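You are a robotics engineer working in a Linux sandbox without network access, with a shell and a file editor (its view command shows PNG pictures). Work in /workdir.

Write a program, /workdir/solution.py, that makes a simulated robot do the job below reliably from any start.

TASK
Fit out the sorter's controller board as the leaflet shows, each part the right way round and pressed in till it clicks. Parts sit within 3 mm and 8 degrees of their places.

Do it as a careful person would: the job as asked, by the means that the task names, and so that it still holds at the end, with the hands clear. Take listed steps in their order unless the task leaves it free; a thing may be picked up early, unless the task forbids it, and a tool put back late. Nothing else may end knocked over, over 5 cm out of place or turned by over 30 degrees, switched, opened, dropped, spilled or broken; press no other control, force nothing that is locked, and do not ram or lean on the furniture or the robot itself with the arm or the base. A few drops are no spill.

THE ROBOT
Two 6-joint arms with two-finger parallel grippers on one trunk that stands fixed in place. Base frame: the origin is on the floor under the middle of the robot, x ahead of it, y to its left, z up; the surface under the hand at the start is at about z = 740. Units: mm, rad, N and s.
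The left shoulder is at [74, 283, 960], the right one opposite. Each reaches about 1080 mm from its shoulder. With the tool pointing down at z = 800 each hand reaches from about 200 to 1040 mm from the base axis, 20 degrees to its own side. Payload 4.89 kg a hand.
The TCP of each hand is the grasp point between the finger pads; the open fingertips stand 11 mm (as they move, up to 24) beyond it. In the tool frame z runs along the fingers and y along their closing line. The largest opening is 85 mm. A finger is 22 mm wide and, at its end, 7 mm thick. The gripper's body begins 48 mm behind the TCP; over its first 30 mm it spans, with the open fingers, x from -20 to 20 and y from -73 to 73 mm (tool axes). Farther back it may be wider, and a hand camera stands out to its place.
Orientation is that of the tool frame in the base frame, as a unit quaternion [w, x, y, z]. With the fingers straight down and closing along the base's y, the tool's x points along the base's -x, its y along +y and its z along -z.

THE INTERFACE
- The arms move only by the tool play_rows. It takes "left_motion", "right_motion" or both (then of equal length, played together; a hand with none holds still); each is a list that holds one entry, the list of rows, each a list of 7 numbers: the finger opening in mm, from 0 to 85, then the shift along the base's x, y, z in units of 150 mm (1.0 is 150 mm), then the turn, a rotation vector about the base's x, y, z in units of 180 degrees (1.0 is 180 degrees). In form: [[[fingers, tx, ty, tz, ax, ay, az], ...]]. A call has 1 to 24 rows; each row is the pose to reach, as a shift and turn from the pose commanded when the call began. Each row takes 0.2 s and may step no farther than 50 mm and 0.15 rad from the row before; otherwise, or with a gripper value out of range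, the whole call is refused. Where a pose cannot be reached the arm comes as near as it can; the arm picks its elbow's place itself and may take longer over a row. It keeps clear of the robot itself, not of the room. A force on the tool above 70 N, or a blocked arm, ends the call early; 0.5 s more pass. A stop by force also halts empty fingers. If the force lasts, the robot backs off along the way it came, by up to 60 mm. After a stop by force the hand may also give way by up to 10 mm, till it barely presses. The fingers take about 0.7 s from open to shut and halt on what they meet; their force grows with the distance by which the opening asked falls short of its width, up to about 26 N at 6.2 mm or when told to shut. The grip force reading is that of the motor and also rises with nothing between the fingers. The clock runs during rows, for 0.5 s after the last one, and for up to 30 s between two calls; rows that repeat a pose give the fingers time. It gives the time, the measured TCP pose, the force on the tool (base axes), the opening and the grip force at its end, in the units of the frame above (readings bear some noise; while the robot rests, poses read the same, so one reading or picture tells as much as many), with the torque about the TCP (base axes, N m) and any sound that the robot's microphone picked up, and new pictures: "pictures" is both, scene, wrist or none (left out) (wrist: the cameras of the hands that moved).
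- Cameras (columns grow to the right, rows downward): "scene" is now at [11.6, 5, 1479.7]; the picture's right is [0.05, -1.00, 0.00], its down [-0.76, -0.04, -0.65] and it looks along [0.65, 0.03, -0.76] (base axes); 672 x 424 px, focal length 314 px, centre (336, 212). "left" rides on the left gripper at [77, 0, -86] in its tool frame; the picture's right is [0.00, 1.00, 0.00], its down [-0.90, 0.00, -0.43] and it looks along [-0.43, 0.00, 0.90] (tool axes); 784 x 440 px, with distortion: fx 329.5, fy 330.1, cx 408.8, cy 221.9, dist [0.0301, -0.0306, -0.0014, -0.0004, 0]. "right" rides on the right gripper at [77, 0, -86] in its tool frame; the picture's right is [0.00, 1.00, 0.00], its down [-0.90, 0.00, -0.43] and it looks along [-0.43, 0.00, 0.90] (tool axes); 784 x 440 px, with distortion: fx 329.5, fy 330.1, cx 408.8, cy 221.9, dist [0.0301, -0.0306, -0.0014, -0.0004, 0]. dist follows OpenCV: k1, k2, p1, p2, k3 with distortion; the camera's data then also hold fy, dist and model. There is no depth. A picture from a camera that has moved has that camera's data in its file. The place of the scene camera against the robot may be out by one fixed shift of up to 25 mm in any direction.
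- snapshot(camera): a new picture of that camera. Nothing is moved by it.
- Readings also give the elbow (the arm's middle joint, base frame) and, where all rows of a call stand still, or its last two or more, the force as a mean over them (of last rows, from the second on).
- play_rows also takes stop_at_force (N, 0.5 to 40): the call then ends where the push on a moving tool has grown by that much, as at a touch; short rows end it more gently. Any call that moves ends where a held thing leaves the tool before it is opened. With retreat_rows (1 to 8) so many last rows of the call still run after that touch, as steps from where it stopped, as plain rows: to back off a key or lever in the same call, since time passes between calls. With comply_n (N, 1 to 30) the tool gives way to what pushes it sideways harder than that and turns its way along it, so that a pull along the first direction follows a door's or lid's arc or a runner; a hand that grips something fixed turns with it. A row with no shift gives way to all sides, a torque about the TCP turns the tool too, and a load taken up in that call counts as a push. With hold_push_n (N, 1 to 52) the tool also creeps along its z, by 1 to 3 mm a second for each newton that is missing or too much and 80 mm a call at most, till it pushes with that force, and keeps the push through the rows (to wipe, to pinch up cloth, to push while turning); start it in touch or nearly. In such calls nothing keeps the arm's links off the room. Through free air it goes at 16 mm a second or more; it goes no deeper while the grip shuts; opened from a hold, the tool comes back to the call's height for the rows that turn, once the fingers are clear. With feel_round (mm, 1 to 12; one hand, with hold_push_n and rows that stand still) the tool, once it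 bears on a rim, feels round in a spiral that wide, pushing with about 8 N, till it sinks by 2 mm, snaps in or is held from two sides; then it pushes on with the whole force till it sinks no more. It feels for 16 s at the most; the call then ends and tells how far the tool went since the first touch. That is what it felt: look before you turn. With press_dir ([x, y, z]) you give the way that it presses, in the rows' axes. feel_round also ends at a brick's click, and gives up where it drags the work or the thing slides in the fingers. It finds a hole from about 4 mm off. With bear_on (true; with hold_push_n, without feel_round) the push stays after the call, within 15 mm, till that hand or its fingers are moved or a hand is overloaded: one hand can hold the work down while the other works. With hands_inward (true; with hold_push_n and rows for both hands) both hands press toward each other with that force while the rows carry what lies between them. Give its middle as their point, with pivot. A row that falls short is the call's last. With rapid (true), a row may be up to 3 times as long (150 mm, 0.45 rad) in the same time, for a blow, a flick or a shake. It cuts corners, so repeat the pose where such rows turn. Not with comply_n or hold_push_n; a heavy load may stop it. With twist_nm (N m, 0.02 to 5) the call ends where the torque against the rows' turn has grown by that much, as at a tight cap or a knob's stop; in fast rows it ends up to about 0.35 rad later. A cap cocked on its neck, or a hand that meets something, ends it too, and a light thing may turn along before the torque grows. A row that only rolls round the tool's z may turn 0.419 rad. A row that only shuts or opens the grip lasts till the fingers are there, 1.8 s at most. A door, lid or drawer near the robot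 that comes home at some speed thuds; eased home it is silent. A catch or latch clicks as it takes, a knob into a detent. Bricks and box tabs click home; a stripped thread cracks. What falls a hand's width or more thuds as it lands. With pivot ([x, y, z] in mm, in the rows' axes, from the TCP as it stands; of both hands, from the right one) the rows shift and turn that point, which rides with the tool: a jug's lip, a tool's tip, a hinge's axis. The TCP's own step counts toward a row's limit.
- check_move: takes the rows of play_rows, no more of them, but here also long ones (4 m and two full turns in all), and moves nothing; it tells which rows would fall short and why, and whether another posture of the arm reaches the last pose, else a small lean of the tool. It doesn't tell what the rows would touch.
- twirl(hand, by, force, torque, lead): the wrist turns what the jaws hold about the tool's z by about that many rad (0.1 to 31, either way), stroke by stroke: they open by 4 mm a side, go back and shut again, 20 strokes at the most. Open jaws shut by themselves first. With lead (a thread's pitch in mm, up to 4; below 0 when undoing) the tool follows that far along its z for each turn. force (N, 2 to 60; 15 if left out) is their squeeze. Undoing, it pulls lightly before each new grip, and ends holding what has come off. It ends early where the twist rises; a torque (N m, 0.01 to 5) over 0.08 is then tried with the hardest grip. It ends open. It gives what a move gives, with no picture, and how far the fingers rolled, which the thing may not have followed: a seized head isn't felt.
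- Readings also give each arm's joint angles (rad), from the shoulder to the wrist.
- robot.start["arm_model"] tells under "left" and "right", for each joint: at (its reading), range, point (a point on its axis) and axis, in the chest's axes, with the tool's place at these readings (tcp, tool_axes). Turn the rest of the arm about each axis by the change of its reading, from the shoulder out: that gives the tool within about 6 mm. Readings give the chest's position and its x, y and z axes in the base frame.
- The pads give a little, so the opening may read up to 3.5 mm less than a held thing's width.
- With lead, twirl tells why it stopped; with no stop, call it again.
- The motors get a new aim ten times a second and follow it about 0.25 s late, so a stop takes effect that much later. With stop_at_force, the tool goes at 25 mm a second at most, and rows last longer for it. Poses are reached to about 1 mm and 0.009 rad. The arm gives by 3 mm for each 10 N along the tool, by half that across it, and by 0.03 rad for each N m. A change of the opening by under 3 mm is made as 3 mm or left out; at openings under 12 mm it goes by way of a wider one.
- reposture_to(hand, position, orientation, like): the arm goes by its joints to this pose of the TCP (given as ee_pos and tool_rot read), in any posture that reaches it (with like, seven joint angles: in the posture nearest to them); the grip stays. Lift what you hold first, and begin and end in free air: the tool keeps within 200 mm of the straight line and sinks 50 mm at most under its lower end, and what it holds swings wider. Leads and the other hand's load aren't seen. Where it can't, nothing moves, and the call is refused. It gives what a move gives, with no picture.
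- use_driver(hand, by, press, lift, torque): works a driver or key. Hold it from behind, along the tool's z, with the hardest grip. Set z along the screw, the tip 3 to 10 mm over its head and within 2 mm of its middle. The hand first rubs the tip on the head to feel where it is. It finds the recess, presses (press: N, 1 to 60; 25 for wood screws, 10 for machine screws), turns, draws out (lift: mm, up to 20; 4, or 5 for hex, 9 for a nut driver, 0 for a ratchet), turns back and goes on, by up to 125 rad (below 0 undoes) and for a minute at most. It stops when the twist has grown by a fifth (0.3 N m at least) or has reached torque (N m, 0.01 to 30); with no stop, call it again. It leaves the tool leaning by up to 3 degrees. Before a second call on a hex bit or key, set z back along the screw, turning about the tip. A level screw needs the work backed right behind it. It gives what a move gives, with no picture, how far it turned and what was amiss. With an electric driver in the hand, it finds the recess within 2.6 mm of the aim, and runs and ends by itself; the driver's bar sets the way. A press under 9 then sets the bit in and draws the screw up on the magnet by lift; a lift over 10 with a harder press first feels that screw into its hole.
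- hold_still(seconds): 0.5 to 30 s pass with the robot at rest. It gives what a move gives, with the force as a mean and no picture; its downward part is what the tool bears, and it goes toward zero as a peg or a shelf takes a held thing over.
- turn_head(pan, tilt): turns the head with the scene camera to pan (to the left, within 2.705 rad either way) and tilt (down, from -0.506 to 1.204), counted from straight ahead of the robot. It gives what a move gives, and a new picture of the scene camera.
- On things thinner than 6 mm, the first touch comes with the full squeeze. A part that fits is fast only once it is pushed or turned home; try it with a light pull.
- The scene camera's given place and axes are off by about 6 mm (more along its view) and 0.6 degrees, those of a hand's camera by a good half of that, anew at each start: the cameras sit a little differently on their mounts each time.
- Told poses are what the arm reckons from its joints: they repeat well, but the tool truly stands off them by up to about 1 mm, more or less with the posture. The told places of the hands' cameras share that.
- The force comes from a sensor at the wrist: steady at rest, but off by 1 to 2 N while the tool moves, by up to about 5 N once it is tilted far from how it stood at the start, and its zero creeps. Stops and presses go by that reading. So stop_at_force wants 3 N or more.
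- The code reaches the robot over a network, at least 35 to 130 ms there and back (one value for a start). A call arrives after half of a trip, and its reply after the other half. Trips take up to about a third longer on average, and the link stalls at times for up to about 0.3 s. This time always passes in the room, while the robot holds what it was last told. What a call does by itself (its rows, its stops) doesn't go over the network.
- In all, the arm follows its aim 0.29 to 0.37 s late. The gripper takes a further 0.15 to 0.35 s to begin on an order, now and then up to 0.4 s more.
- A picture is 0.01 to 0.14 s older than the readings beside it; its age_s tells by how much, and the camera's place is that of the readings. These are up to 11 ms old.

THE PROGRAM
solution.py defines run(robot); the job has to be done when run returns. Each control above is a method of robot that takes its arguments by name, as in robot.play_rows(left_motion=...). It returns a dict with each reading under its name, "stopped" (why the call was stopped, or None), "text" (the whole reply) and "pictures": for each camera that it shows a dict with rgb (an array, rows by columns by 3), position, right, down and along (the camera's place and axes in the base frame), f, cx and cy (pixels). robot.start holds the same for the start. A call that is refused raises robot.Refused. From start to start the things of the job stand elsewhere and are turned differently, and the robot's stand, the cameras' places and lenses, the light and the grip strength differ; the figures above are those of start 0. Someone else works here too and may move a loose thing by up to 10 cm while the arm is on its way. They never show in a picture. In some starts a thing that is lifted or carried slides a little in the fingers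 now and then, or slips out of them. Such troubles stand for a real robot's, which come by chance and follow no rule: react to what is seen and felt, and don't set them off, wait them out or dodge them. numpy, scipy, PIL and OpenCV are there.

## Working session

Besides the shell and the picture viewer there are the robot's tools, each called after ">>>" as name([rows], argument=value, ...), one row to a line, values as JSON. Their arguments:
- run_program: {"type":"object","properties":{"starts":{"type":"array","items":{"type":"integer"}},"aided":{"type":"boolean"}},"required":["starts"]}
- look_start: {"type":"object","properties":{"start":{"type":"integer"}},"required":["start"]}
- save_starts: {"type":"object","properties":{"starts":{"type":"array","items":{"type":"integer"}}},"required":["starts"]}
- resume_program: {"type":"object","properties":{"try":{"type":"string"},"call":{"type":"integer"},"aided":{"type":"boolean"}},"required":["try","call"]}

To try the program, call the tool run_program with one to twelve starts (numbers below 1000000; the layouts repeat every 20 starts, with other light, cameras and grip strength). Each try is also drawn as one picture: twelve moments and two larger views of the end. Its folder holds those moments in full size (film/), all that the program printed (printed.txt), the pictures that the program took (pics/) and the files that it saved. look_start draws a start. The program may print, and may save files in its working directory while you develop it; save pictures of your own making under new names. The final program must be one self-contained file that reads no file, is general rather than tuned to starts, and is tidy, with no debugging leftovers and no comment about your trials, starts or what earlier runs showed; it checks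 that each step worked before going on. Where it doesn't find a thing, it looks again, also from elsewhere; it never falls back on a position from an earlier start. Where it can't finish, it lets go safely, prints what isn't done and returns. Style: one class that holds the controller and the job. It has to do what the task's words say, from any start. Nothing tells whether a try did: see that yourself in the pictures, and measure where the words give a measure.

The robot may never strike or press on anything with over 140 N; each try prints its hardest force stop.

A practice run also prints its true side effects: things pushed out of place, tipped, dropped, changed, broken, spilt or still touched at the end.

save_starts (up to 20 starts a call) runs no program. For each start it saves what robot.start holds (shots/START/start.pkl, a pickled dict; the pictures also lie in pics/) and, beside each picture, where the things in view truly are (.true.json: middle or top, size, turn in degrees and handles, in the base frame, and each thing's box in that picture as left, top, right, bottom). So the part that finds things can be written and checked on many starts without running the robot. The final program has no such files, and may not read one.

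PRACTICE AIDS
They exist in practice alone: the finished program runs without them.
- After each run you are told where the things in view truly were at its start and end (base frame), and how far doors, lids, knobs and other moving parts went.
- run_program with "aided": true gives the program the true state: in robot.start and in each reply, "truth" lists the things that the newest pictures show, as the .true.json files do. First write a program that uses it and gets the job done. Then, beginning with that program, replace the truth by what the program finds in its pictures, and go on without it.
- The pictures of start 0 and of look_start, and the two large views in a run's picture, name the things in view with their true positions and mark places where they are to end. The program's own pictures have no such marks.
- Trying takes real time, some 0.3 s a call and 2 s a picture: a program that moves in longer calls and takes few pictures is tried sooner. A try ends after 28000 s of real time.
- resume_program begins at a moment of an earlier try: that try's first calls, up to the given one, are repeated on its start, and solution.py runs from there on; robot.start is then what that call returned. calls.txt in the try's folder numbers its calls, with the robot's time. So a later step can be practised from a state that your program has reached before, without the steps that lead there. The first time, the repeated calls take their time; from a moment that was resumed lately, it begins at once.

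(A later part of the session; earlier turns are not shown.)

```bash
cd /workdir; cat src/c_kit.py src/d_parts.py
```

```text
# ---------------------------------------------------------------- finding the kit

PAINT = {'table': (75, 125, 105), 'mat': (140, 145, 160), 'pink': (215, 170, 180), 'board': (35, 110, 60),
         'black': (45, 45, 48), 'green': (80, 165, 90), 'steel': (190, 190, 190), 'hole': (20, 25, 20)}


def plane_points(half, grain):
    x, y = np.meshgrid(*(np.arange(-h, h + grain / 2, grain) for h in half))
    return np.stack([x, y, 0 * x], -1)


def contrast(rgb, shown):
    """Local contrast of brightness and colour, which light and lens leave much the same."""
    r, g, b = np.moveaxis(np.log(rgb.astype(np.float32) + 20), -1, 0)
    layers = np.dstack([(r + g + b) / 4, g - r, g - b]) * shown[..., None]
    return (layers - blurred(layers, 12) / (blurred(shown, 12)[..., None] + 1e-3)) * shown[..., None]


def draw_kit(eye, half, grain):
    """The kit as seen from eye, laid out in the plane of its board."""
    size = plane_points(half, grain).shape[:2]
    drawing = np.full((*size, 3), PAINT['table'], np.uint8)
    for outline, z0, z1, colour in [MAT] + HOLDER_SOLIDS + BOARD.solids:
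        ends = [eye[:2] + (outline - eye[:2]) * (eye[2] - BOARD_TOP) / (eye[2] - z) for z in (z0, z1)]
        for points, shade in ((np.vstack(ends), 0.6), (ends[1], 1.0)):
            hull = cv2.convexHull(np.round((points + half) / grain * 16).astype(np.int32))
            cv2.fillConvexPoly(drawing, hull, [shade * c for c in PAINT[colour]], cv2.LINE_AA, 4)
    return contrast(drawing, np.ones(size, bool))


def match_kit(view, guess, half, play, grain, turns, lifts):
    """Slide a drawing of the kit over the picture; gives the kit's pose and how well it fits."""
    drawing = draw_kit(apply(inverse(guess), view.pose[:3, 3]), half, grain)
    grid = plane_points(np.add(half, play), grain) + (0, 0, BOARD_TOP)
    best = (guess, -1.0)
    for degrees, lift in itertools.product(turns, lifts):
        pose = guess @ shift(0, 0, lift) @ turn('z', degrees)
        seen = contrast(*sample(view, apply(pose, grid)))
        _, score, _, (u, v) = cv2.minMaxLoc(cv2.matchTemplate(seen, drawing, cv2.TM_CCORR_NORMED))
        if score > best[1]:
            best = (pose @ shift(u * grain - play, v * grain - play, 0), score)
    return best


def sight_board(view, guess, play):
    """The kit's pose from one close picture of its board, and the share of its edges found."""
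    pose, _ = match_kit(view, guess, (160, 104), play, 2, (-4, -2, 0, 2, 4), range(-24, 25, 8))
    pose, _ = match_kit(view, pose, (160, 104), 5, 1, (-1, 0, 1), range(-6, 7, 2))
    return fit_edges(BOARD, pose, [view], (4, 3, 3, 2, 2, 1.5), (5, 5, 5, 0.02, 0.02, 0.02))[:2]


def solve_mount(sightings, mount):
    """Where a camera truly sits on its hand, and where the kit stands as that arm reckons.

    Each sighting is the tool's pose and the kit's pose in the camera's axes."""
    kit = sightings[0][0] @ mount @ sightings[0][1]
    noise = np.array([0.12, 0.12, 0.2, 0.0015, 0.0015, 0.001])
    slack = np.repeat([6.0, 0.01, 30.0, 0.05], 3)

    def misfit(x):
        errors = [step_of(inverse(tool @ mount @ nudge(x[:6]) @ seen) @ kit @ nudge(x[6:])) for tool, seen in sightings]
        return np.r_[(errors / noise).ravel(), x / slack]

    x = least_squares(misfit, np.zeros(12), x_scale=slack).x
    return mount @ nudge(x[:6]), kit @ nudge(x[6:])


# ---------------------------------------------------------------- finding the parts

# Each colour's hue in degrees, and the saturation at which it begins.
HUES = {'red': (32, 0.36), 'orange': (61, 0.3), 'brass': (76, 0.27), 'yellow': (83, 0.25), 'green': (165, 0.31),
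        'blue': (242, 0.3), 'navy': (251, 0.27), 'purple': (314, 0.2)}
COLOURS = [*HUES, 'white', 'black', 'hole', 'steel', 'print']
MAT_TONE = (-0.067, -0.1)
SLANTS, EDGE_WORTH, KNOWN_WORTH = 8, 4.0, 0.25
LIKELY, SURE = 0.25, 0.55
FIXED_SOLIDS = [MAT, PLATE] + HOLDER_SOLIDS + BOARD_SOLIDS + CAPACITORS
REGION = np.array([600, 380])
SIGHTLINES = unit(np.array([v for v in itertools.product(range(-5, 6), repeat=3) if np.abs(v).max() == 5], np.float32))


def tones(rgb, tint):
    """Red against green, yellow against blue, and brightness, on a scale that shadows don't stretch."""
    r, g, b = np.moveaxis(np.log(rgb.astype(np.float32) + 10), -1, 0)
    return (r - g) / 2 ** 0.5 - float(tint[0]), (r + g - 2 * b) / 6 ** 0.5 - float(tint[1]), (r + g + b) / 3


def measure_tint(views):
    """A camera's colour cast, from how the bare mat looks in its pictures."""
    grid = plane_points((330, 110), 4) + (0, 25, 0)
    bare = distance(make_body([PLATE] + HOLDER_SOLIDS), grid + (0, 0, 5)) > 10
    seen = np.vstack([rgb[shown & bare] for rgb, shown in (sample(view, grid) for view in views)])
    return np.median(tones(seen, MAT_TONE)[:2], axis=1)


def likeness(tone, level, colour, shaded):
    """From -1 to 1, how much each pixel looks like that colour; level is the brightness of the ground.

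    Between the fingers, shade and glare leave less to go by."""
    a, b, light = tone
    if colour in HUES:
        hue, least = math.radians(HUES[colour][0]), HUES[colour][1] * (0.45 if shaded and colour != 'green' else 1)
        along, across = a * math.cos(hue) + b * math.sin(hue), b * math.cos(hue) - a * math.sin(hue)
        doubt = np.clip(level - light - 0.4, 0, 0.6)
        return np.clip(np.minimum((along - least) / 0.08, (0.08 + 0.15 * along - abs(across)) / 0.05), doubt - 1, 1)
    vivid, light = np.hypot(a, b), light - level
    if colour in ('white', 'steel') and shaded:
        return np.clip((0.16 - vivid) / 0.05, -1, 0.7)
    if colour == 'white':
        return np.clip(np.minimum((light - 0.12) / 0.12, (0.15 - np.hypot(a - 0.01, b - 0.04)) / 0.04), -1, 1)
    if colour == 'steel':
        unlike_mat = (np.hypot(a - MAT_TONE[0], b - MAT_TONE[1]) - 0.09) / 0.08
        stands_out = np.clip(np.maximum(np.maximum(light - 0.2, -light - 0.3) / 0.15, unlike_mat), -0.15, 0.7)
        return np.clip(np.minimum(stands_out, (0.16 - vivid) / 0.05), -1, 1)
    return np.clip(np.minimum((-light - 0.55) / 0.2, (0.3 - vivid) / 0.08 if colour == 'black' else 1), -1, 1)


def make_ground(fitted):
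    """The kit with the parts at these places fitted, and how high it stands with and without its holders."""
    solids = FIXED_SOLIDS + [(outline + (x, y), z0 + SOCKET_TOP, z1 + SOCKET_TOP, colour)
                             for name, x, y in fitted for outline, z0, z1, colour in SOLIDS[name] if z0 >= 0]
    maps = []
    for left_out in (None, 'pink'):
        heights = np.full(2 * REGION[::-1] + 1, TABLE, np.float32)
        for outline, _, top, colour in sorted(solids, key=lambda solid: solid[2]):
            if colour != left_out:
                cv2.fillConvexPoly(heights, np.round(outline + REGION).astype(np.int32), top)
        maps.append(cv2.erode(heights, np.ones((3, 3), np.uint8)))
    return SimpleNamespace(solids=solids, heights=maps[0], bare=maps[1])


def height_at(heights, points, origin):
    """The heights under a grid of points, on a map with a cell for each millimetre from origin on."""
    cells = (points[..., :2] - origin).astype(np.float32)
    return cv2.remap(heights, cells, None, cv2.INTER_NEAREST, borderMode=cv2.BORDER_REPLICATE)


def headroom(shape, poses, ground):
    """How far a part at each of these poses is above what bears it; its pins may be in a holder."""
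    own = np.vstack([shape.corners, shape.points[::4]])
    points = own @ poses[:, :3, :3].transpose(0, 2, 1) + poses[:, None, :3, 3]
    under = np.where(own[:, 2] < 0, height_at(ground.bare, points, -REGION), height_at(ground.heights, points, -REGION))
    return (points[..., 2] - under).min(1)


def is_round(name):
    return name in ('knob', 'buzzer')


def is_keyed(name):
    return not is_round(name) and 'fuse' not in name


@functools.lru_cache(maxsize=None)
def rests(name):
    """The directions, in a part's own axes, that point up when it lies or stands still on a flat top."""
    shape, found = SHAPES[name], [np.array([0, 0, 1.0])]
    planes = ConvexHull(shape.corners - shape.middle).equations
    for *normal, offset in planes:
        up = -np.array(normal)
        if is_round(name) and abs(up[2]) < 0.99:
            up = np.array([0, 1.0, 0])
        steady = (planes[:, :3] @ (-offset * np.array(normal)) + planes[:, 3]).max() < 0.15
        if steady and max(up @ known for known in found) < 0.95:
            found.append(up)
    return np.array(found)


@functools.lru_cache(maxsize=None)
def model_of(name):
    """A part's surface and edge points, and how much each of them shows along each line of sight."""
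    pitch = 3.0 if np.ptp(SHAPES[name].corners) > 28 else 2.4
    shape = make_shape(SOLIDS[name], pitch)
    points, normals, areas, colours = skin(shape, pitch)
    colours[(colours == 'white') & (normals[:, 2] == 0)] = 'steel'
    if 'relay' in name:
        colours[(normals[:, 2] > 0) & (np.abs(points[:, :2]) < (9, 6)).all(1)] = 'print'
    weights = np.zeros((len(SIGHTLINES), len(points) + len(shape.points)), np.float32)
    for row, line in zip(weights, SIGHTLINES):
        eye = shape.middle + 200 * line
        index = np.flatnonzero(normals @ line > -0.12)
        index = index[np.isinf(cast(shape, points[index] + 0.05 * normals[index], eye + 40 * normals[index]))]
        row[index] = areas[index]
        index = visible(shape, eye)
        row[len(points) + index] = EDGE_WORTH * shape.lengths[index] * np.linalg.norm(np.cross(shape.tangents[index], line), axis=1)
    every = np.vstack([points, shape.points])
    return SimpleNamespace(points=np.c_[every, np.ones(len(every))].T.astype(np.float32), weights=weights,
                           normals=normals.T.astype(np.float32), tangents=shape.tangents.T.astype(np.float32),
                           layers=np.array([SLANTS + COLOURS.index(colour) for colour in colours], np.float32))


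def make_patch(view, target, half=46.0):
    """The piece of a picture around target, as a camera aimed straight at it would show it.

    Its layers tell where there are edges of each slant and where there is each colour, blurred and sharp.
    A colour counts for little where a known thing has it."""
    eye = view.pose[:3, 3]
    far = float(np.linalg.norm(target - eye))
    pose = frame(Rotation.from_rotvec(swing(view.pose[:3, 2], target - eye)).as_matrix() @ view.pose[:3, :3], eye)
    grain = max(far / view.focal[0], 0.5)
    grid = apply(pose, plane_points([round(half / grain) * grain] * 2, grain) + (0, 0, far))
    rgb, shown = sample(view, grid)
    depth, known = np.where(shown, np.float32(1e4), np.float32(0)), np.full(shown.shape, -1)
    for body, place in view.blockers:
        back, colour = inverse(place), body.solids[0][3]
        share = cast(body, apply(back, eye), apply(back, 1.5 * grid[::2, ::2].reshape(-1, 3) - 0.5 * eye))
        share = share.reshape(grid[::2, ::2].shape[:2]).repeat(2, 0).repeat(2, 1)[:len(grid), :len(grid)]
        known[1.5 * far * share < depth] = COLOURS.index(colour) if colour in COLOURS else -1
        depth = np.minimum(depth, 1.5 * far * share)
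    tone = tones(blurred(rgb, 0.5), view.tint)
    level = float(np.median(tone[2][shown])) if shown.any() else 0.0
    smooth = blurred(np.dstack(tone) * (1.2, 1.2, 1.0), 0.6)
    gx, gy = (cv2.Scharr(smooth, cv2.CV_32F, 1 - k, k) / 32 for k in (0, 1))
    slopes = [np.linalg.norm(gy * math.cos(a) - gx * math.sin(a), axis=2) for a in np.arange(SLANTS) * math.pi / SLANTS]
    edges = [np.maximum(slopes[k] - slopes[k - SLANTS // 2] - 0.008, 0) for k in range(SLANTS)]
    edges = [edge / (edge + 0.04) for edge in edges]
    colours = [np.minimum(likeness(tone, level, colour, view.shaded), np.where(known == k, KNOWN_WORTH, 1))
               for k, colour in enumerate(COLOURS[:-1])]
    colours.append(np.clip(3 * blurred(np.max(edges, axis=0), 1.2 / grain) - 0.4, -1, 1))
    layers = [np.vstack([blurred(cv2.dilate(edge, np.ones((size, size), np.uint8)), sigma) - 0.3 for edge in edges]
                        + [blurred(colour, sigma) for colour in colours])
              for size, sigma in ((3, 1.0 / grain), (1, 0.5))]
    return SimpleNamespace(view=view, back=inverse(pose), focal=far / grain, size=len(grid), layers=layers,
                           depth=depth.astype(np.float32), worth=min(1.0, 180 / far))


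def rate(name, poses, patches, sharp):
    """How well the pictures bear out a part at each of these poses, the most that they could,
    and the most that they could with nothing in the way."""
    model, scores, most, whole = model_of(name), 0, 0, 0
    count = len(model.layers)
    best = np.where(np.arange(model.points.shape[1]) < count, np.float32(1), np.float32(0.4))
    for patch in patches:
        local = (patch.back @ poses)[:, :3].astype(np.float32)
        line = -unit(np.einsum('nji,nj->ni', local[:, :, :3], local @ np.float32([*SHAPES[name].middle, 1])))
        weights = model.weights[(line @ SIGHTLINES.T).argmax(1)]
        weights[:, :count] *= np.maximum(line @ model.normals, 0)
        whole += patch.worth * (weights @ best)
        x, y, z = (local[:, k] @ model.points for k in range(3))
        u, v = (np.clip(a * np.float32(patch.focal) / z + (patch.size - 1) / 2, 0, patch.size - 1) for a in (x, y))
        weights *= cv2.remap(patch.depth, u, v, cv2.INTER_NEAREST) > z - 2.5
        slant = np.arctan2(local[:, 1, :3] @ model.tangents, local[:, 0, :3] @ model.tangents)
        v[:, :count] += patch.size * model.layers
        v[:, count:] += patch.size * (np.rint(slant * (SLANTS / math.pi)).astype(np.int16) % SLANTS)
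        scores += patch.worth * np.einsum('nm,nm->n', weights, cv2.remap(patch.layers[sharp], u, v, cv2.INTER_LINEAR))
        most += patch.worth * (weights @ best)
    return scores, most, whole


def settle(name, seeds, judge, spread, rounds=9, keep=32):
    """Improve the best seeds by random steps about the part's middle, dropping the worse ones as it goes.

    spread is the first steps' size along and about the part's axes. Gives the poses that are left, best first."""
    rng, centred = np.random.default_rng(0), shift(*SHAPES[name].middle)
    poses, scores = seeds, judge(seeds, False)
    for k in range(rounds):
        chosen = []
        for i in np.argsort(-scores)[:600]:
            if all(np.trace(poses[i, :3, :3].T @ poses[j, :3, :3]) < 2.9 for j in chosen):
                chosen.append(i)
                if len(chosen) >= max(3, keep * 0.7 ** k):
                    break
        poses, sharp = poses[chosen], k >= rounds - 4
        steps = rng.normal(size=(len(poses), 24 + 6 * k, 6)) * spread * 0.8 ** k
        steps = np.concatenate([steps, -steps], 1)
        tried = judge((poses[:, None] @ centred @ nudge(steps.reshape(-1, 6)).reshape(len(poses), -1, 4, 4)
                       @ inverse(centred)).reshape(-1, 4, 4), sharp).reshape(len(poses), -1)
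        best = np.take_along_axis(steps, np.argsort(-tried)[:, :6, None], 1)
        poses = poses @ centred @ nudge(best.mean(1)) @ inverse(centred)
        scores = judge(poses, sharp)
    order = np.argsort(-scores)
    return poses[order], scores[order]


def resting_poses(name, spot, ground):
    """Poses in which a part could lie about that spot."""
    shape = SHAPES[name]
    tilts = [nudge([0, 0, 0, *(swing(up, (0, 0, 1)) if up[2] > -0.99 else (math.pi, 0, 0))]) for up in rests(name)]
    lying = np.array([turn('z', yaw) @ tilt @ shift(*-shape.middle) for tilt in tilts for yaw in range(0, 360, 15)])
    poses = np.vstack([shift(spot[0] + x, spot[1] + y, 0) @ lying
                       for x, y in itertools.product(range(-10, 11, 5), repeat=2) if math.hypot(x, y) < 12])
    poses[:, 2, 3] -= headroom(shape, poses, ground)
    held = [shift(x, y, HOLDER_TOP) @ turn('z', turned + flip) for kind, x, y, turned in HOLDERS for flip in (0, 180)
            if kind in name and math.dist((x, y), spot[:2]) < 20]
    return np.vstack([poses, *(pose[None] for pose in held)])


def look_alikes(name, pose):
    """The poses in which a part's main block fills about the same room."""
    core = shift(*corners_of(SOLIDS[name][0]).mean(0))
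    return np.array([pose @ core @ frame(rot) @ inverse(core) for rot in Rotation.create_group('O').as_matrix()])


def judged(name, pose, patches, slack, hidden=0.3):
    """A part at about that pose, brought onto the pictures' edges, with how well they bear it out.

    Up to the share given as hidden may be out of sight without counting against it."""
    pose, share, drifts = fit_edges(SHAPES[name], pose, [patch.view for patch in patches], (2, 1.5, 1.5), slack)
    score, most, whole = (value[0] for value in rate(name, pose[None], patches, True))
    sight = min(1, most / whole / (1 - hidden))
    return SimpleNamespace(name=name, pose=pose, drifts=drifts, score=score / sum(patch.worth for patch in patches),
                           quality=sight * math.sqrt(max(score, 0) / (most + 1) * share))


def middle_of(part):
    return apply(part.pose, SHAPES[part.name].middle)


def on_board(part):
    return bool((np.abs(middle_of(part)[:2]) < (134, 84)).all())


def overlap(a, b):
    """Whether two parts would lie well within each other, or one squarely on the other."""
    if math.dist(middle_of(a)[:2], middle_of(b)[:2]) > 55:
        return False
    for p, q in ((a, b), (b, a)):
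        shape, back = SHAPES[p.name], inverse(p.pose)
        plumb = apply(back, middle_of(q) + np.outer(np.arange(-30, 31), (0, 0, 1)))
        within = distance(shape, apply(back @ q.pose, SHAPES[q.name].points)) < -0.7
        if within.mean() > 0.08 or distance(shape, plumb).min() < 2:
            return True
    return False


def find_lying(name, spot, patches, ground):
    """The part as it best fits the pictures of a spot on the table, or None if it is clearly not there."""
    def judge(poses, sharp):
        room = headroom(SHAPES[name], poses, ground)
        lean = np.arccos(np.clip((poses[:, 2, :3] @ rests(name).T).max(1), -1, 1))
        scores, most, _ = rate(name, poses, patches, sharp)
        unlikely = np.clip(-room - 1, 0, 15) + np.clip(room - 1.2, 0, 2) + np.minimum(lean / 0.17, 1)
        return scores - 0.03 * most * unlikely

    seeds = resting_poses(name, spot, ground)
    scores, most, _ = rate(name, seeds, patches[:3], False)
    if scores.max() < 0.1 * most.mean():
        return None
    poses, _ = settle(name, seeds[np.argsort(-scores)[:600]], judge, np.repeat([2.2, 0.17], 3), 7, 40)
    poses, _ = settle(name, np.vstack([poses, look_alikes(name, poses[0])]), judge, np.repeat([0.8, 0.07], 3), 6, 16)
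    pose = poses[0] @ turn('z', 180) if 'fuse' in name and poses[0, 2, 1] + 0.5 * poses[0, :2, 0].sum() < 0 else poses[0]
    part = judged(name, pose, patches, np.repeat([1.0, 0.05], 3))
    misplaced = any(kind not in name and math.dist(part.pose[:3, 3], (x, y, HOLDER_TOP)) < 4.5
                    for kind, x, y, _ in HOLDERS) and part.pose[2, 2] > 0.98
    return None if misplaced or headroom(SHAPES[name], part.pose[None], ground)[0] < -5 else part


def ways_held(name, guess, tool):
    """The guess, and the other ways round in which a part could be between the fingers just as well."""
    ways = np.array(sorted(look_alikes(name, guess), key=lambda way: apart(way, guess)[1]))
    widths = np.ptp(tool[:3, 1] @ ways[:, :3, :3] @ corners_of(SOLIDS[name][0]).T, axis=1)
    upright, by_top = ways[1:, :3, 2] @ guess[:3, 2] > 0.7, guess[:3, 2] @ tool[:3, 2] < -0.5
    return ways[np.r_[True, (abs(widths[1:] - widths[0]) < 1.5) & np.where(upright, is_keyed(name), not by_top)]]


def find_held(name, ways, tool, views):
    """A part between the fingers, about at one of these poses; the first is the likeliest.

    The pads leave it free only to slide along them and to turn about their closing line."""
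    def slides(step, count):
        span = step * np.arange(-count, count + 1)
        return np.array([(x, 0, z, 0, angle / 15, 0) for x, z, angle in itertools.product(span, repeat=3)])

    def judge(way, steps, sharp):
        poses = centred @ nudge(steps) @ inverse(centred) @ way
        scores, most, whole = rate(name, poses, patches, sharp)
        slid = ((steps * (1, 0, 1, 0, 15, 0)) ** 2).sum(1)
        return scores / (most + 0.15 * whole) - 0.012 * np.sqrt(slid), poses

    centred, found = frame(tool[:3, :3], apply(ways[0], SHAPES[name].middle)), []
    patches = [make_patch(view, centred[:3, 3]) for view in views]
    for way in ways:
        steps = slides(1.6, 5)
        steps = (steps[np.argsort(-judge(way, steps, False)[0])[:4], None] + slides(0.5, 2)).reshape(-1, 6)
        worth, poses = judge(way, steps, True)
        unlikely = 0.015 * bool(found) + 0.1 * (way[:3, 2] @ ways[0][:3, 2] < 0.7)
        found.append((worth.max() - unlikely, poses[worth.argmax()]))
    worth, pose = max(found, key=lambda choice: choice[0])
    closing = np.abs(tool[:3, 1] @ pose[:3, :3]) > 0.7
    slack = np.r_[np.where(closing, 0.05, 1.0), np.where(closing, 0.03, 0.002)]
    return changed(judged(name, pose, patches, slack, 0.8), worth=worth)


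def sign_of(name):
    """How a part is spotted: by which colours, how high over the ground and on a patch of what size."""
    signs = {'display': (('white',), 16, 10), 'processor': (('navy',), 17, 10), 'driver': (('red', 'brass'), 12, 6),
             'relay': (None, 13, 6), 'fuse': (None, 5, 4), 'plug': (None, 9, 4), 'knob': (None, 15, 4), 'buzzer': (None, 17, 4)}
    colours, height, size = signs[name.split()[-1]]
    return colours or (SOLIDS[name][0][3],), height, size


def spots_of(sign, views, centre, half, ground):
    """Where, within half of centre, the pictures agree on such a sign; the clearest first."""
    colours, height, size = sign
    grid = plane_points(np.add(half, (20, 20)), 2) + (centre[0], centre[1], 0)
    grid[..., 2] = blurred(height_at(ground.bare, grid, -REGION), 4) + height
    total, count = 0, 0.3
    for view in views:
        rgb, shown = sample(view, grid)
        tone = tones(rgb, view.tint)
        level = blurred(tone[2] * shown, 12) / (blurred(shown, 12) + 1e-3)
        weight = shown * np.minimum(1, 300 / np.linalg.norm(grid - view.pose[:3, 3], axis=2)) ** 3
        total += weight * np.maximum(np.max([likeness(tone, level, colour, False) for colour in colours], axis=0), 0)
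        count += weight
    peak = blurred(total / count, size / 2) - blurred(total / count, size * 1.3)
    tops = (peak > 0.05) & (peak == cv2.dilate(peak, np.ones((11, 11), np.uint8))) \
        & (np.abs(grid[..., :2] - centre[:2]) < half).all(2)
    return grid[tops][np.argsort(-peak[tops])]


def patches_at(spot, views, ground, count=4):
    """Patches of a spot from the nearest few views that show it."""
    near = {}
    for solid in ground.solids:
        if np.linalg.norm(solid[0].mean(0) - spot[:2]) < 60 + np.ptp(solid[0], axis=0).max() / 2:
            near.setdefault({'board': 'green', 'steel': None}.get(solid[3], solid[3]), []).append(solid)
    bodies = [(make_body([(*solid[:3], colour) for solid in solids]), np.eye(4)) for colour, solids in near.items()]
    around = spot + 12 * np.vstack([np.eye(3), -np.eye(3)])
    views = sorted((view for view in views if shows(view, around).sum() > 4),
                   key=lambda view: np.linalg.norm(view.pose[:3, 3] - spot))
    return [make_patch(past(view, bodies), spot) for view in views[:count]]


def identify(names, spot, views, ground):
    """Of these parts, the one that best fits the pictures of a spot, if any does."""
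    patches = patches_at(spot, views, ground)
    fits = [find_lying(name, spot, patches, ground) for name in dict.fromkeys(names) if len(patches) > 1]
    return [part for part in sorted(filter(None, fits), key=lambda part: part.score)[-1:] if part.quality > LIKELY]


def distinct(parts):
    """These parts, less those that a likelier one leaves no room for; the likeliest first."""
    kept = []
    for part in sorted(parts, key=lambda part: -part.score * part.quality):
        if not any(overlap(part, other) for other in kept):
            kept.append(part)
    return sorted(kept, key=lambda part: -part.quality)


def find_parts(wanted, views, centre, half, tries, ground):
    """All that looks like one of the wanted parts within half of centre."""
    found = []
    for sign in dict.fromkeys(map(sign_of, wanted)):
        names, seen = [name for name in wanted if sign_of(name) == sign], []
        for spot in spots_of(sign, views, centre, half, ground)[:tries + len(names)]:
            sure = [middle_of(part)[:2] for part in seen if part.quality > SURE]
            if len(sure) < len(names) and all(math.dist(spot[:2], other) > 11 for other in sure):
                seen += identify(names, spot, views, ground)
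        found += seen
    return distinct(found)


def comb_board(name, views, centre, half, ground):
    """Try a part at every spot of the board within half of centre, since there its colour may not stand out."""
    spots = (plane_points((135, 81), 18) + (0, 0, SOCKET_TOP)).reshape(-1, 3)
    return distinct([part for spot in spots if (np.abs(spot - centre)[:2] < half).all()
                     for part in identify([name], spot, views, ground)])
```

```bash
cd /workdir; cat src/e_plan.py
```

```text
# ---------------------------------------------------------------- planning the grips

TOP = turn('y', 180)
LEAST_CONTACT = 10.0
PLAYS = ((5.0, 0.0), (2.6, 0.5))
FINGERS = make_shape(finger_solids(0), 2.0).points - (0, 0, tip_depth(0))
FINGERS = FINGERS[FINGERS[:, 2] > -47]
FINGER_BLOCKS = np.float32([corners_of(solid)[[0, 6]] - (0, 0, tip_depth(0)) for solid in finger_solids(0)[4:]])


def twins(name):
    """The turns about its upright axis that leave a part the same."""
    return [turn('z', degrees) for degrees in range(0, 360, 15 if is_round(name) else 360)]


@functools.lru_cache(maxsize=None)
def fine_skin(name):
    return skin(SHAPES[name], 1.0)[:3]


def grips_along(name, closing, approach, offsets):
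    """Grips on a part that close and come in along these of its directions, at every depth and at these offsets aside.

    A grip's tips is the fingertips' pose in the part's frame; its hold grows with what the pads get to touch."""
    points, normals, areas = fine_skin(name)
    rot, middle = np.array([np.cross(closing, approach), closing, approach]).T, SHAPES[name].middle
    x, y, z = ((points - middle) @ rot).T
    depths, grips = np.arange(z.min() + 3, z.max() + 2, 0.6 if np.ptp(z) < 12 else 1.0), []
    for offset in offsets:
        cover = np.clip(PAD_WIDTH / 2 - 0.3 - abs(x - offset), 0, 1) * np.clip(depths[:, None] - 0.3 - z, 0, 1)
        ends, touched, centres = [], [], []
        for side in (-1, 1):
            ends.append(np.where(cover > 0, side * y, -99).max(1))
            touch = cover * areas * np.maximum(side * normals @ closing, 0) ** 4 \
                * np.exp(np.minimum(side * y - ends[-1][:, None], 0) / 1.2)
            touched.append(touch.sum(1) + 1e-6)
            centres.append(touch @ np.c_[x, z] / touched[-1][:, None])
        contact = np.minimum(*touched) * np.exp(-(np.subtract(*centres) ** 2).sum(1) / 25)
        centre, width = (ends[1] - ends[0]) / 2, ends[0] + ends[1]
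        swept = (abs(x - offset) < PAD_WIDTH / 2 + 1.5) & (z < depths[:, None] + 1.5)
        span = 2 * np.where(swept, abs(y - centre[:, None]), 0).max(1)
        grips += [SimpleNamespace(tips=frame(rot, middle + rot @ (offset, centre[i], depths[i])), width=width[i], span=span[i],
                                  hold=math.log(min(contact[i], 150)) + 0.001 * contact[i] - 0.01 * abs(offset))
                  for i in np.flatnonzero((contact > LEAST_CONTACT) & (span < width + 2.5) & (span < 65))]
    return grips


def tool_of(grip):
    """The tool's pose in the part's frame."""
    return grip.tips @ shift(0, 0, -tip_depth(grip.width))


def both_ways(grip):
    """The grip with the hand's camera on the one side and on the other."""
    return [grip, changed(grip, tips=grip.tips @ turn('z', 180))]


def finger_points(poses, gaps):
    """Points on the lower fingers, for fingertips at these poses and openings."""
    points = FINGERS + np.sign(FINGERS) * (0, 0.5, 0) * np.reshape(gaps, (-1, 1, 1))
    return (points @ poses[:, :3, :3].transpose(0, 2, 1) + poses[:, None, :3, 3]).astype(np.float32)


def make_terrain(things, centre):
    """How high these things, each solids at a pose, stand around centre: with a narrow berth and with a wide one.

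    The wide one also allows for leads and the like beside the mat."""
    origin, heights = np.round(centre[:2]) - 90, np.full((181, 181), TABLE, np.float32)
    blocks = [apply(pose, corners_of(solid)) for solids, pose in things for solid in solids]
    for corners in sorted(blocks, key=lambda corners: corners[:, 2].max()):
        hull = cv2.convexHull(np.round((corners[:, :2] - origin) * 16).astype(np.int32))
        cv2.fillConvexPoly(heights, hull, float(corners[:, 2].max()), cv2.LINE_8, 4)
    narrow, wide = (cv2.dilate(heights, np.ones((size, size), np.uint8)) for size in (3, 7))
    clutter = np.float32(TABLE + 5 * (abs(origin[0] + np.arange(181)) > 360))
    return SimpleNamespace(origin=origin.astype(np.float32), narrow=narrow, wide=np.maximum(wide, clutter))


def finger_room(poses, gaps, heights, origin):
    points = finger_points(poses, gaps)
    return (points[..., 2] - height_at(heights, points, origin)).min(1)


def with_room(grips, pose, terrain, least):
    """Those grips on a part at pose that stay that far above the terrain, each with the opening that has room."""
    if not grips:
        return []
    poses, spans = pose @ np.array([grip.tips for grip in grips]), np.array([grip.span for grip in grips])
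    shut, kept = finger_room(poses, spans, terrain.narrow, terrain.origin), {}
    for play, cost in PLAYS[::-1]:
        gaps = np.maximum(spans + 2 * play, 12.5)
        narrow = np.minimum(shut, finger_room(poses, gaps, terrain.narrow, terrain.origin))
        wide = finger_room(poses, gaps, terrain.wide, terrain.origin)
        for i in np.flatnonzero(narrow >= least):
            hold = grips[i].hold - cost - 0.4 * (wide[i] < least) - 0.15 * (narrow[i] < 1.5)
            if i not in kept or hold > kept[i].hold:
                kept[i] = changed(grips[i], gap=gaps[i], room=narrow[i], hold=hold)
    return sorted(kept.values(), key=lambda grip: -grip.hold)


def slides_into_the_open(points, terrain):
    """The straight slides that take a part, given by its points, well away from all that stands up; the best first."""
    def buried(slide):
        return (points[:, 2] + 2 < height_at(terrain.narrow, points[None] + slide, terrain.origin)).mean()

    def openness(slide):
        return min(28, height_at(free, points.mean(0)[None, None] + slide, terrain.origin)[0, 0])

    steps = cv2.morphologyEx(terrain.narrow, cv2.MORPH_GRADIENT, np.ones((3, 3), np.uint8)) > 2
    free, found = cv2.distanceTransform(np.uint8(~steps), cv2.DIST_L2, 3), []
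    for degrees in range(0, 360, 15):
        along = np.outer(range(4, 61, 4), turn('z', degrees)[:3, 0])
        found += itertools.takewhile(lambda slide: buried(slide) < buried(0) + 0.01, along)
    return sorted((slide for slide in found if openness(slide) > openness(0) + 3),
                  key=lambda slide: 0.08 * np.linalg.norm(slide) - openness(slide))


def fingertips_on(points):
    """Poses of the shut fingertips resting on a part, given by its points; those nearest to its middle first."""
    found, offsets = [], sorted(itertools.product(range(-12, 13, 3), range(-9, 10, 3)), key=np.linalg.norm)
    for (x, y), degrees in itertools.product(offsets, range(0, 180, 15)):
        tips = shift(*points.mean(0)[:2], 0) @ turn('z', degrees) @ shift(x, y, 0) @ TOP
        under = (abs(apply(inverse(tips), points)[:, :2]) < (PAD_WIDTH / 2, PAD_THICKNESS)).all(1)
        if under.mean() > 0.15:
            found.append(shift(0, 0, points[under, 2].max()) @ tips)
    return np.array(found)


def picking_grips(name, pose, terrain):
    """The grips by which a part at pose can be lifted, coming from about straight above; the best first."""
    down, grips = -pose[2, :3], []
    axes = [twin[:3, 0] for twin in twins(name)[:12]] if is_round(name) else list(np.eye(3)[:2])
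    for closing in axes + [np.eye(3)[2]]:
        if abs(closing @ down) > (0.14 if is_round(name) and abs(down[2]) < 0.7 else 0.75):
            continue
        straight = unit(down - closing * (closing @ down))
        for degrees in (0, -15, 15, -30, 30):
            approach = Rotation.from_rotvec(closing * math.radians(degrees)).apply(straight)
            lean = math.degrees(math.acos(min(1, approach @ down)))
            grips += [changed(grip, hold=grip.hold - 0.015 * lean)
                      for grip in grips_along(name, closing, approach, np.arange(-16.5, 17, 3 if is_round(name) else 1.5))]
    return with_room(grips, pose, terrain, 0.4)


@functools.lru_cache(maxsize=None)
def top_grips(name):
    """The grips from a part's top, by which it can be pressed in."""
    grips = []
    for across, degrees in itertools.product((0, 90), (0, -15, 15, -28, 28)):
        rot = (turn('z', across) @ TOP @ turn('y', degrees))[:3, :3]
        grips += [changed(grip, hold=grip.hold - 0.025 * abs(degrees) - across / 100)
                  for grip in grips_along(name, rot[:, 1], rot[:, 2], (0,))]
    return grips


@functools.lru_cache(maxsize=None)
def hand_shape(gap):
    return make_shape(finger_solids(gap) + WRIST.solids, 6.0)


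def fingers_clear(first, grips, room):
    """For each of these grips, whether its fingers keep that far off those of a first one, shut or open."""
    poses, clear = inverse(first.tips) @ np.array([grip.tips for grip in grips]), True
    for own, theirs in ((first.width, 'gap'), (first.width, 'width'), (first.width + 8, 'width')):
        x, y, z = np.moveaxis(finger_points(poses, [getattr(grip, theirs) for grip in grips]), -1, 0)
        x, y = abs(x), abs(y) - np.float32(own / 2)
        for low, high in FINGER_BLOCKS:
            outside = np.max([x - high[0], low[1] - y, y - high[1], low[2] - z, z - high[2]], axis=0)
            clear &= outside.min(1) > room
    return clear


def hands_clear(first, second):
    """Whether two hands with these grips on one part keep well off each other."""
    rooms = []
    for a, b in ((first, second), (second, first)):
        points = hand_shape(round(b.width + 8)).points
        points = apply(inverse(tool_of(a)) @ tool_of(b), points[points[:, 2] < -25])
        rooms.append(distance(hand_shape(round(a.width + 8)), points).min())
    return min(rooms) > 8 and first.tips[:3, 2] @ second.tips[:3, 2] < 0.35


def meeting_turn(giver, give, take):
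    """How a part is turned for a handover, so that the hands come at it from their own sides and from above."""
    a, b = give.tips[:3, 2], take.tips[:3, 2]
    across, down = unit(a - b), unit(a + b + 0.02 * give.tips[:3, 1])
    down = unit(down - across * (down @ across))
    x, z = SIDE[giver] * across, -down
    return frame(np.array([x, np.cross(z, x), z]))


def alike(a, b):
    """Whether two grips come in the same way."""
    return np.allclose(a.tips[:3, :3], b.tips[:3, :3], atol=0.01)


def deepest(grips):
    """Of the grips that differ in depth alone, the first."""
    first = {}
    for grip in grips:
        first.setdefault((*np.round(grip.tips[:3, :3], 2).ravel(), round(grip.tips[:3, 0] @ grip.tips[:3, 3], 1)), grip)
    return list(first.values())


def few(grips):
    """The grips that come in as the first one does that closes the same way."""
    first = {}
    return [grip for grip in grips if alike(grip, first.setdefault(tuple(np.round(grip.tips[:3, 1])), grip))]
```

```bash
cd /workdir; sed -n 1,360p src/f_job.py
```

```text
# ---------------------------------------------------------------- the controller and the job

CRUISE = 105.0
DOWN = turn('z', 90) @ TOP
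BOARD_LOOKS = [(260, 0, 25), (190, -65, 45), (190, 0, -5), (190, 65, 45), (175, 0, 55)]
SIDE_LOOKS = [(280, -90, 0), (300, 30, -65), (280, 130, 0), (300, 30, 65), (300, 20, 0)]
WIDE_LOOKS = [(330, -200, 0), (330, 20, 50), (330, 150, 0), (250, 20, -50), (70, 130, 0), (60, -30, 0), (90, -260, 0)]
CLOSE_LOOKS = [(-80, 60), (0, 0), (80, 60)]
MEETING, FRONT = (0, -190), -145


class GiveUp(Exception):
    """The step at hand can't be done as it was planned."""


class BoardFitter:
    """Poses are in the kit's frame, as each arm reckons it; only aim, kit and tool are in the base frame."""

    def __init__(self, robot):
        self.robot, self.reply = robot, robot.start
        self.aim = {hand: self.tool(hand) for hand in HANDS}
        self.gap = {hand: min(85.0, self.width(hand)) for hand in HANDS}
        self.told_mount = {hand: inverse(self.tool(hand)) @ make_view(robot.start['pictures'][hand]).pose
                           for hand in HANDS}
        self.mount = dict(self.told_mount)
        self.kit = {hand: shift(650, 0, 748) @ turn('z', -90) for hand in HANDS}
        self.tint = {hand: np.zeros(2) for hand in HANDS}
        self.board = np.eye(4)
        self.readings = dict.fromkeys(HANDS, 1)
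        self.held, self.loose, self.done = {}, [], set()
        self.felt, self.tried, self.misses = [], [], []
        self.surveys, self.clicked = 0, False

    # ------------------------------------------------------------ moving

    def tool(self, hand):
        w, x, y, z = self.reply[hand + '_tool_rot']
        return frame(Rotation.from_quat([x, y, z, w]).as_matrix(), self.reply[hand + '_ee_pos'])

    def width(self, hand):
        return self.reply[hand + '_width']

    def reached(self, hand):
        return inverse(self.kit[hand]) @ self.tool(hand)

    def aimed(self, hand):
        return inverse(self.kit[hand]) @ self.aim[hand]

    def play(self, tracks, rest=0, pictures=None, **options):
        """Play each hand's rows of poses in the base frame; gives whether they ran to their end."""
        count = max(map(len, tracks.values())) + rest
        tracks = {hand: track + track[-1:] * (count - len(track)) for hand, track in tracks.items()}
        for first in range(0, count, 24):
            parts = {hand: [self.aim[hand]] + track[first:first + 24] for hand, track in tracks.items()}
            motions = {hand + '_motion': [[[float(self.gap[hand]), *((pose - part[0])[:3, 3] / 150).tolist(),
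                                            *(step_of(pose @ inverse(part[0]))[3:] / math.pi).tolist()]
                                           for pose in part[1:]]] for hand, part in parts.items()}
            if pictures and first + 24 >= count:
                motions['pictures'] = pictures
            try:
                self.reply = self.robot.play_rows(**motions, **options)
            except self.robot.Refused as refusal:
                raise GiveUp(f'a move was refused: {refusal}') from refusal
            self.clicked |= any(sound in (self.reply.get('heard') or '') for sound in ('snap', 'click'))
            if self.reply['stopped'] or self.reply.get('heard'): dbg('   stop', self.reply['stopped'], 'heard', self.reply.get('heard'))  # DBG
            for hand, part in parts.items():
                self.follow(hand, part[-1], self.reply['stopped'] or 'hold_push_n' in options)
            self.check_held()
            if self.reply['stopped']:
                return False
        return True

    def follow(self, hand, aim, cut_short):
        """Keep track of the commanded pose, from which rows are counted and about which the readings scatter."""
        tool, load = self.tool(hand), np.linalg.norm(self.reply[hand + '_ft_force'])
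        length, degrees = apart(aim, tool)
        if cut_short or length > 2.5 + 0.4 * load or degrees > 1.5 + 0.1 * load:
            self.aim[hand], self.readings[hand] = tool, 1
        elif load > 7:
            self.aim[hand] = aim
        else:
            self.readings[hand] = min(self.readings[hand] + 1, 10)
            self.aim[hand] = aim @ nudge(step_of(inverse(aim) @ tool) / self.readings[hand])

    def check_held(self):
        for hand, held in list(self.held.items()):
            if self.width(hand) < max(1.5, held.width - 6):
                self.let_go(hand, frame(None, self.reached(hand)[:3, 3] * (1, 1, 0)))
                raise GiveUp(f'the {held.name} slipped out of the fingers')

    def let_go(self, hand, pose):
        """Count a part that was held among the loose ones again."""
        self.loose.append(SimpleNamespace(name=self.held.pop(hand).name, pose=pose, quality=1.0, score=100.0))

    def in_hand(self, hand):
        """The pose of the part that a hand holds."""
        return self.reached(hand) @ inverse(tool_of(self.held[hand]))

    def line(self, hand, *legs):
        """Rows along straight legs, each a pose and the longest step towards it."""
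        track = [self.aim[hand]]
        for pose, step in legs:
            track += glide(hand, track[-1], self.kit[hand] @ pose, step)
        return track[1:]

    def move(self, hand, *legs, **options):
        return self.play({hand: self.line(hand, *legs)}, **options)

    def set_fingers(self, hand, gap, **options):
        self.gap[hand] = gap
        self.play({hand: [self.aim[hand]]}, rest=1, **options)

    def clears_leaflet(self, pose, gap, margin):
        points = np.vstack([finger_shape(round(gap)).points[::5], WRIST.points])
        return distance(LEAFLET, apply(inverse(LEAFLET_POSE) @ pose, points)).min() > margin

    def can_reach(self, hand, pose, gap, margin=4.0):
        return reaches(hand, self.kit[hand] @ pose, self.kit[hand][2, 3]) and self.clears_leaflet(pose, gap, margin)

    def route(self, hand, goal):
        """Rows that go up, across over everything on the table, and down to the goal."""
        start, kit = self.aimed(hand), self.kit[hand]
        gap = self.width(hand) if hand in self.held else max(self.width(hand), self.gap[hand])
        for height, back in itertools.product((CRUISE, 170, 240, 330), (0, 60)):
            over = [shift(0, -back, max(0, height - pose[2, 3])) @ pose for pose in (start, goal)]
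            across = glide(hand, kit @ over[0], kit @ over[1], 45.0)
            if all(self.clears_leaflet(inverse(kit) @ pose, gap, 8.0) for pose in across[:-1]):
                up, down = (glide(hand, kit @ a, kit @ b, 45.0) if apart(a, b)[0] > 0.01 else []
                            for a, b in ((start, over[0]), (over[1], goal)))
                return up + across + down
        raise GiveUp('there is no way past the leaflet')

    def travel(self, goals, **options):
        """Bring each hand to its goal through free air."""
        for _ in range(3):
            arrived = self.play({hand: self.route(hand, goal) for hand, goal in goals.items()}, **options)
            if arrived and all(np.less(apart(self.reached(hand), goal), 3).all() for hand, goal in goals.items()):
                return
            dbg('   short', {h: np.round(apart(self.reached(h), g), 1) for h, g in goals.items()}, self.reply['text'][:200])  # DBG
        raise GiveUp('a hand did not get where it was sent')

    def home(self, hand):
        return inverse(self.kit[hand]) @ shift(420, SIDE[hand] * 400, self.kit[hand][2, 3] + 200) @ TOP

    def send(self, hand, goal, **options):
        """Bring one hand to its goal and the other out of its way."""
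        other = OTHER[hand]
        if apart(self.aimed(other), self.home(other))[0] > 20:
            if math.dist(self.aimed(other)[:2, 3], goal[:2, 3]) < 330 or SIDE[hand] * (self.aimed(other) - goal)[0, 3] < 100:
                self.travel({other: self.home(other)})
            else:
                return self.travel({other: self.home(other), hand: goal}, **options)
        return self.travel({hand: goal}, **options)

    # ------------------------------------------------------------ looking

    def view(self, hand, fingers=True):
        """The picture that this hand's camera took with the last move, less the leaflet and the hand's own fingers."""
        if hand not in (self.reply.get('pictures') or {}):
            raise GiveUp('a picture is missing')
        view = make_view(self.reply['pictures'][hand])
        view.hand, view.tint = hand, self.tint[hand]
        view.tool = frame(view.pose[:3, :3] @ self.told_mount[hand][:3, :3].T, self.reply[hand + '_ee_pos'])
        view.pose = inverse(self.kit[hand]) @ view.tool @ self.mount[hand]
        if fingers:
            blank(view, finger_solids(self.width(hand)), view.pose @ inverse(self.mount[hand]))
        return view

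    def held_views(self, holder):
        """Both hands' last pictures, for a look at what one holds: only what lies behind the fingers is left out."""
        fingers = {hand: (finger_shape(round(self.width(hand))), self.reached(hand)) for hand in HANDS}
        return [changed(self.view(hand, False), shaded=True, doubt=0.3 if hand == holder else 1.0,
                        blockers=[fingers[h] for h in {hand, holder}]) for hand in (holder, OTHER[holder])]

    def vantage(self, hand, target, far, yaw=0, pitch=25.0, aside=(0, 0)):
        """A tool pose whose camera looks at target from that far, pitched from the vertical towards yaw
        and then shifted aside, or as near to that as the arm and the leaflet allow."""
        lean = math.degrees(math.acos(self.mount[hand][2, 2]))
        for share, more in sorted(itertools.product((1, 0.8, 0.6, 0.3, 0), range(0, 41, 8)),
                                  key=lambda choice: choice[1] - 40 * choice[0]):
            pose = turn('z', share * yaw) @ turn('x', min(pitch + more, 60) - lean) @ DOWN
            camera = pose @ self.mount[hand]
            pose = shift(*(target - far * camera[:3, 2] - camera[:3, 3] + (aside[0], share * aside[1], 0))) @ pose
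            pose[2, 3] = max(pose[2, 3], 90)
            if self.can_reach(hand, pose, self.gap[hand], 10.0):
                return pose
        raise GiveUp('a place to look at is out of reach')

    def find_kit(self):
        """Find the kit roughly with the head's camera, turning the head if need be."""
        picture = self.reply['pictures']['scene']
        for pan, tilt in ((0, 0.9), (0.45, 0.9), (-0.45, 0.9), (0, 0.6), (0, 0.9)):
            view = make_view(picture)
            kit, _ = match_kit(view, self.kit['left'], (360, 200), 320, 4, range(-40, 41, 4), [0])
            kit, score = match_kit(view, kit, (360, 200), 24, 4, range(-3, 4), [0])
            if score > 0.4:
                self.kit = {hand: kit for hand in HANDS}
                return
            self.travel({hand: self.home(hand) for hand in HANDS})
            self.reply = self.robot.turn_head(pan=pan, tilt=tilt)
            picture = self.reply['pictures']['scene']
        raise GiveUp('the board was not found')

    def calibrate(self):
        """Each hand in turn looks at the board from all sides, while the other looks over its half of the table."""
        views = []
        for hand in HANDS:
            other, sightings = OTHER[hand], []
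            for (far, yaw, pitch), (x, y, side_yaw) in zip(BOARD_LOOKS, SIDE_LOOKS):
                self.travel({hand: self.vantage(hand, (0, 0, BOARD_TOP), far, yaw, pitch),
                             other: self.vantage(other, (SIDE[hand] * x, y, 0), 280, side_yaw)}, rest=1, pictures='wrist')
                view = self.view(hand)
                views += [view, self.view(other)]
                seen, share = sight_board(view, np.eye(4), 20 if sightings else 60)
                if share > 0.45:
                    sightings.append((view.tool, inverse(view.pose) @ seen))
                    self.kit[hand] = self.kit[hand] @ seen
            if len(sightings) < 4:
                raise GiveUp('the board could not be measured')
            self.mount[hand], self.kit[hand] = solve_mount(sightings, self.mount[hand])
            if hand == HANDS[0]:
                self.kit[other] = self.kit[hand]
        for view in views:
            view.pose = inverse(self.kit[view.hand]) @ view.tool @ self.mount[view.hand]
            blank(view, LEAFLET.solids, LEAFLET_POSE)
        for hand in HANDS:
            self.tint[hand][:] = measure_tint([view for view in views if view.hand == hand])
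        return views

    def wanted(self):
        return [name for index, (name, _, _) in enumerate(PLACES) if index not in self.done]

    def ground(self):
        return make_ground([PLACES[index] for index in self.done])

    def look_at(self, hand, spot, far, **options):
        self.send(hand, self.vantage(hand, spot, far, **options), rest=1, pictures='wrist')
        view = self.view(hand)
        blank(view, LEAFLET.solids, LEAFLET_POSE)
        return view

    def survey(self, name):
        """Look over the whole table anew, and over the board for this part in particular."""
        views, self.misses = [], []
        self.surveys += 1
        for hand in HANDS:
            self.gap[hand] = 85.0
            views += [self.look_at(hand, (-SIDE[hand] * x, y, 0), 290, yaw=SIDE[hand] * yaw) for x, y, yaw in WIDE_LOOKS]
        self.loose = find_parts(self.wanted(), views, np.array([0, -40]), (500, 350), 30, self.ground())
        if not any(part.name == name and part.quality > SURE for part in self.loose):
            self.loose = distinct(self.loose + comb_board(name, views, np.zeros(3), 150, self.ground()))
        dbg('  survey', [(p.name, round(p.quality, 2), np.round(middle_of(p)).tolist()) for p in self.loose if p.name == name])  # DBG

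    def look_closely(self, guess, least):
        """Look from three sides where a part is thought to be; gives it if it is there, and notes what else shows."""
        name, spot, ground = guess.name, middle_of(guess), self.ground()
        hand = 'left' if spot[0] < 0 else 'right'
        self.loose = [part for part in self.loose if part is not guess]
        self.gap[hand] = 40.0
        views = [self.look_at(hand, spot, 195, aside=aside)
                 for aside in CLOSE_LOOKS[::1 if self.aimed(hand)[0, 3] < spot[0] else -1]]
        missed = [missed for missed, where in self.misses if math.dist(where, spot) < 10]
        wanted = [kind for kind in self.wanted() if missed.count(kind) < 2]
        near = find_parts(wanted, views, spot, 60, 2, ground)
        if not any(math.dist(middle_of(part), spot) < 10 for part in near):
            near = distinct(near + identify([kind for kind in wanted if sign_of(kind) == sign_of(name)], spot, views, ground))
        for part in self.loose:
            part.quality *= 0.5 if np.abs(middle_of(part) - spot).max() < 52 else 1
        self.loose = distinct(self.loose + near)
        found = [part for part in near if part.name == name and part.quality > least and math.dist(middle_of(part), spot) < 40]
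        dbg('  near', np.round(spot), [(p.name, round(p.quality, 2), np.round(middle_of(p)).tolist()) for p in near]); show('loc', views, found[:1] or near[:1], spot)  # DBG
        if not found and guess.quality > SURE:
            wider = find_parts([name], views, spot, 140, 6, ground)
            if not any(part.quality > SURE for part in wider):
                wider += comb_board(name, views, spot, 75, ground)
            dbg('  wider', [(p.name, round(p.quality, 2), np.round(middle_of(p)).tolist()) for p in wider])  # DBG
            self.loose = distinct(self.loose + wider)
        if not found:
            self.loose = [part for part in self.loose if part.name != name or math.dist(middle_of(part), spot) > 10]
        return found[0] if found else None

    def locate(self, name):
        """Look closely where such a part was seen last, then around there, then all over the table."""
        while True:
            least = 0.42 if self.surveys < 2 else 0.3
            for _ in range(4):
                known = [part for part in self.loose if part.name == name and part.quality > least - 0.15]
                part = known and self.look_closely(max(known, key=lambda part: part.quality + 0.1 * on_board(part)), least)
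                if part:
                    return part
            if self.surveys == 2:
                raise GiveUp(f'no {name} was found')
            self.survey(name)

    # ------------------------------------------------------------ planning

    def seat(self, index):
        name, x, y = PLACES[index]
        return self.board @ shift(x, y, SOCKET_TOP + (KNOB_RISE if name == 'knob' else 0))

    def terrain(self, centre, but=None):
        """All that stands around centre, but for one loose part."""
        things = [([MAT] + HOLDER_SOLIDS + self.felt, np.eye(4)), ([PLATE] + BOARD_SOLIDS + CAPACITORS, self.board)]
        things += [(SOLIDS[PLACES[index][0]], self.seat(index)) for index in self.done]
        wanted = self.wanted()
        for name in [held.name for held in self.held.values()] + ([but.name] if but else []):
            if name in wanted:
                wanted.remove(name)
        for part in sorted(self.loose, key=lambda part: -part.quality):
            if part.name in wanted and part.quality > 0.35 and not (but and overlap(part, but)):
                wanted.remove(part.name)
                things.append((SOLIDS[part.name], part.pose))
        return make_terrain(things, centre)

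    def can_press(self, hand, index, grip):
        return all(self.can_reach(hand, self.seat(index) @ shift(0, 0, z) @ tool_of(grip), grip.gap) for z in (-8, 60))

    def pressing_grips(self, hand, index, but=None):
        """The grips by which this hand can press a part into that place; the best first."""
        seat, reach = self.seat(index), {}
        for grip in with_room(top_grips(PLACES[index][0]), seat, self.terrain(seat[:3, 3], but), 1.5):
            for way in both_ways(grip):
                key = tuple(np.round(way.tips[:3, :3], 2).ravel())
                if key not in reach:
                    reach[key] = self.can_press(hand, index, way)
                if reach[key]:
                    yield way

    def can_pick(self, hand, pose, grip):
        tool = pose @ tool_of(grip)
        return all(self.can_reach(hand, tool @ shift(0, 0, -back), grip.gap, 3.0) for back in (0, 45))

    def meeting(self, giver, give, take):
        """Where a part is held for both hands to get at it with these grips, if there is such a pose."""
        for lift, yaw in itertools.product((75, 110, 150, 200, 250), (0, 20, -20, 40, -40)):
            pose = shift(*MEETING, lift) @ turn('z', yaw) @ meeting_turn(giver, give, take)
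            tools = {giver: pose @ tool_of(give), OTHER[giver]: pose @ tool_of(take)}
            if all(apply(tool, WRIST.corners)[:, 2].min() > 45 and self.can_reach(hand, tool @ shift(0, 0, -back), 40)
                   for hand, tool in tools.items() for back in (0, 60, 150)):
                return pose
        return None

    def best_take(self, giver, give, takes, room):
        """The best of these grips that the other hand can get while giver holds the part, and where they meet."""
        barred = []
        for take in itertools.compress(takes, fingers_clear(give, takes, room) if takes else []):
            if not any(alike(take, other) for other in barred):
                meeting = self.meeting(giver, give, take) if hands_clear(give, take) else None
                if meeting is not None:
                    return take, meeting
                barred.append(take)
        return None, None

    def fresh(self, grips):
        """These grips, with those like the ones that were tried in vain put further down."""
        def tries(grip):
            return sum(alike(way, plan.grip) and math.dist(way.tips[:3, 3], plan.grip.tips[:3, 3]) < 4
                       for plan in self.tried for way in both_ways(grip))
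```

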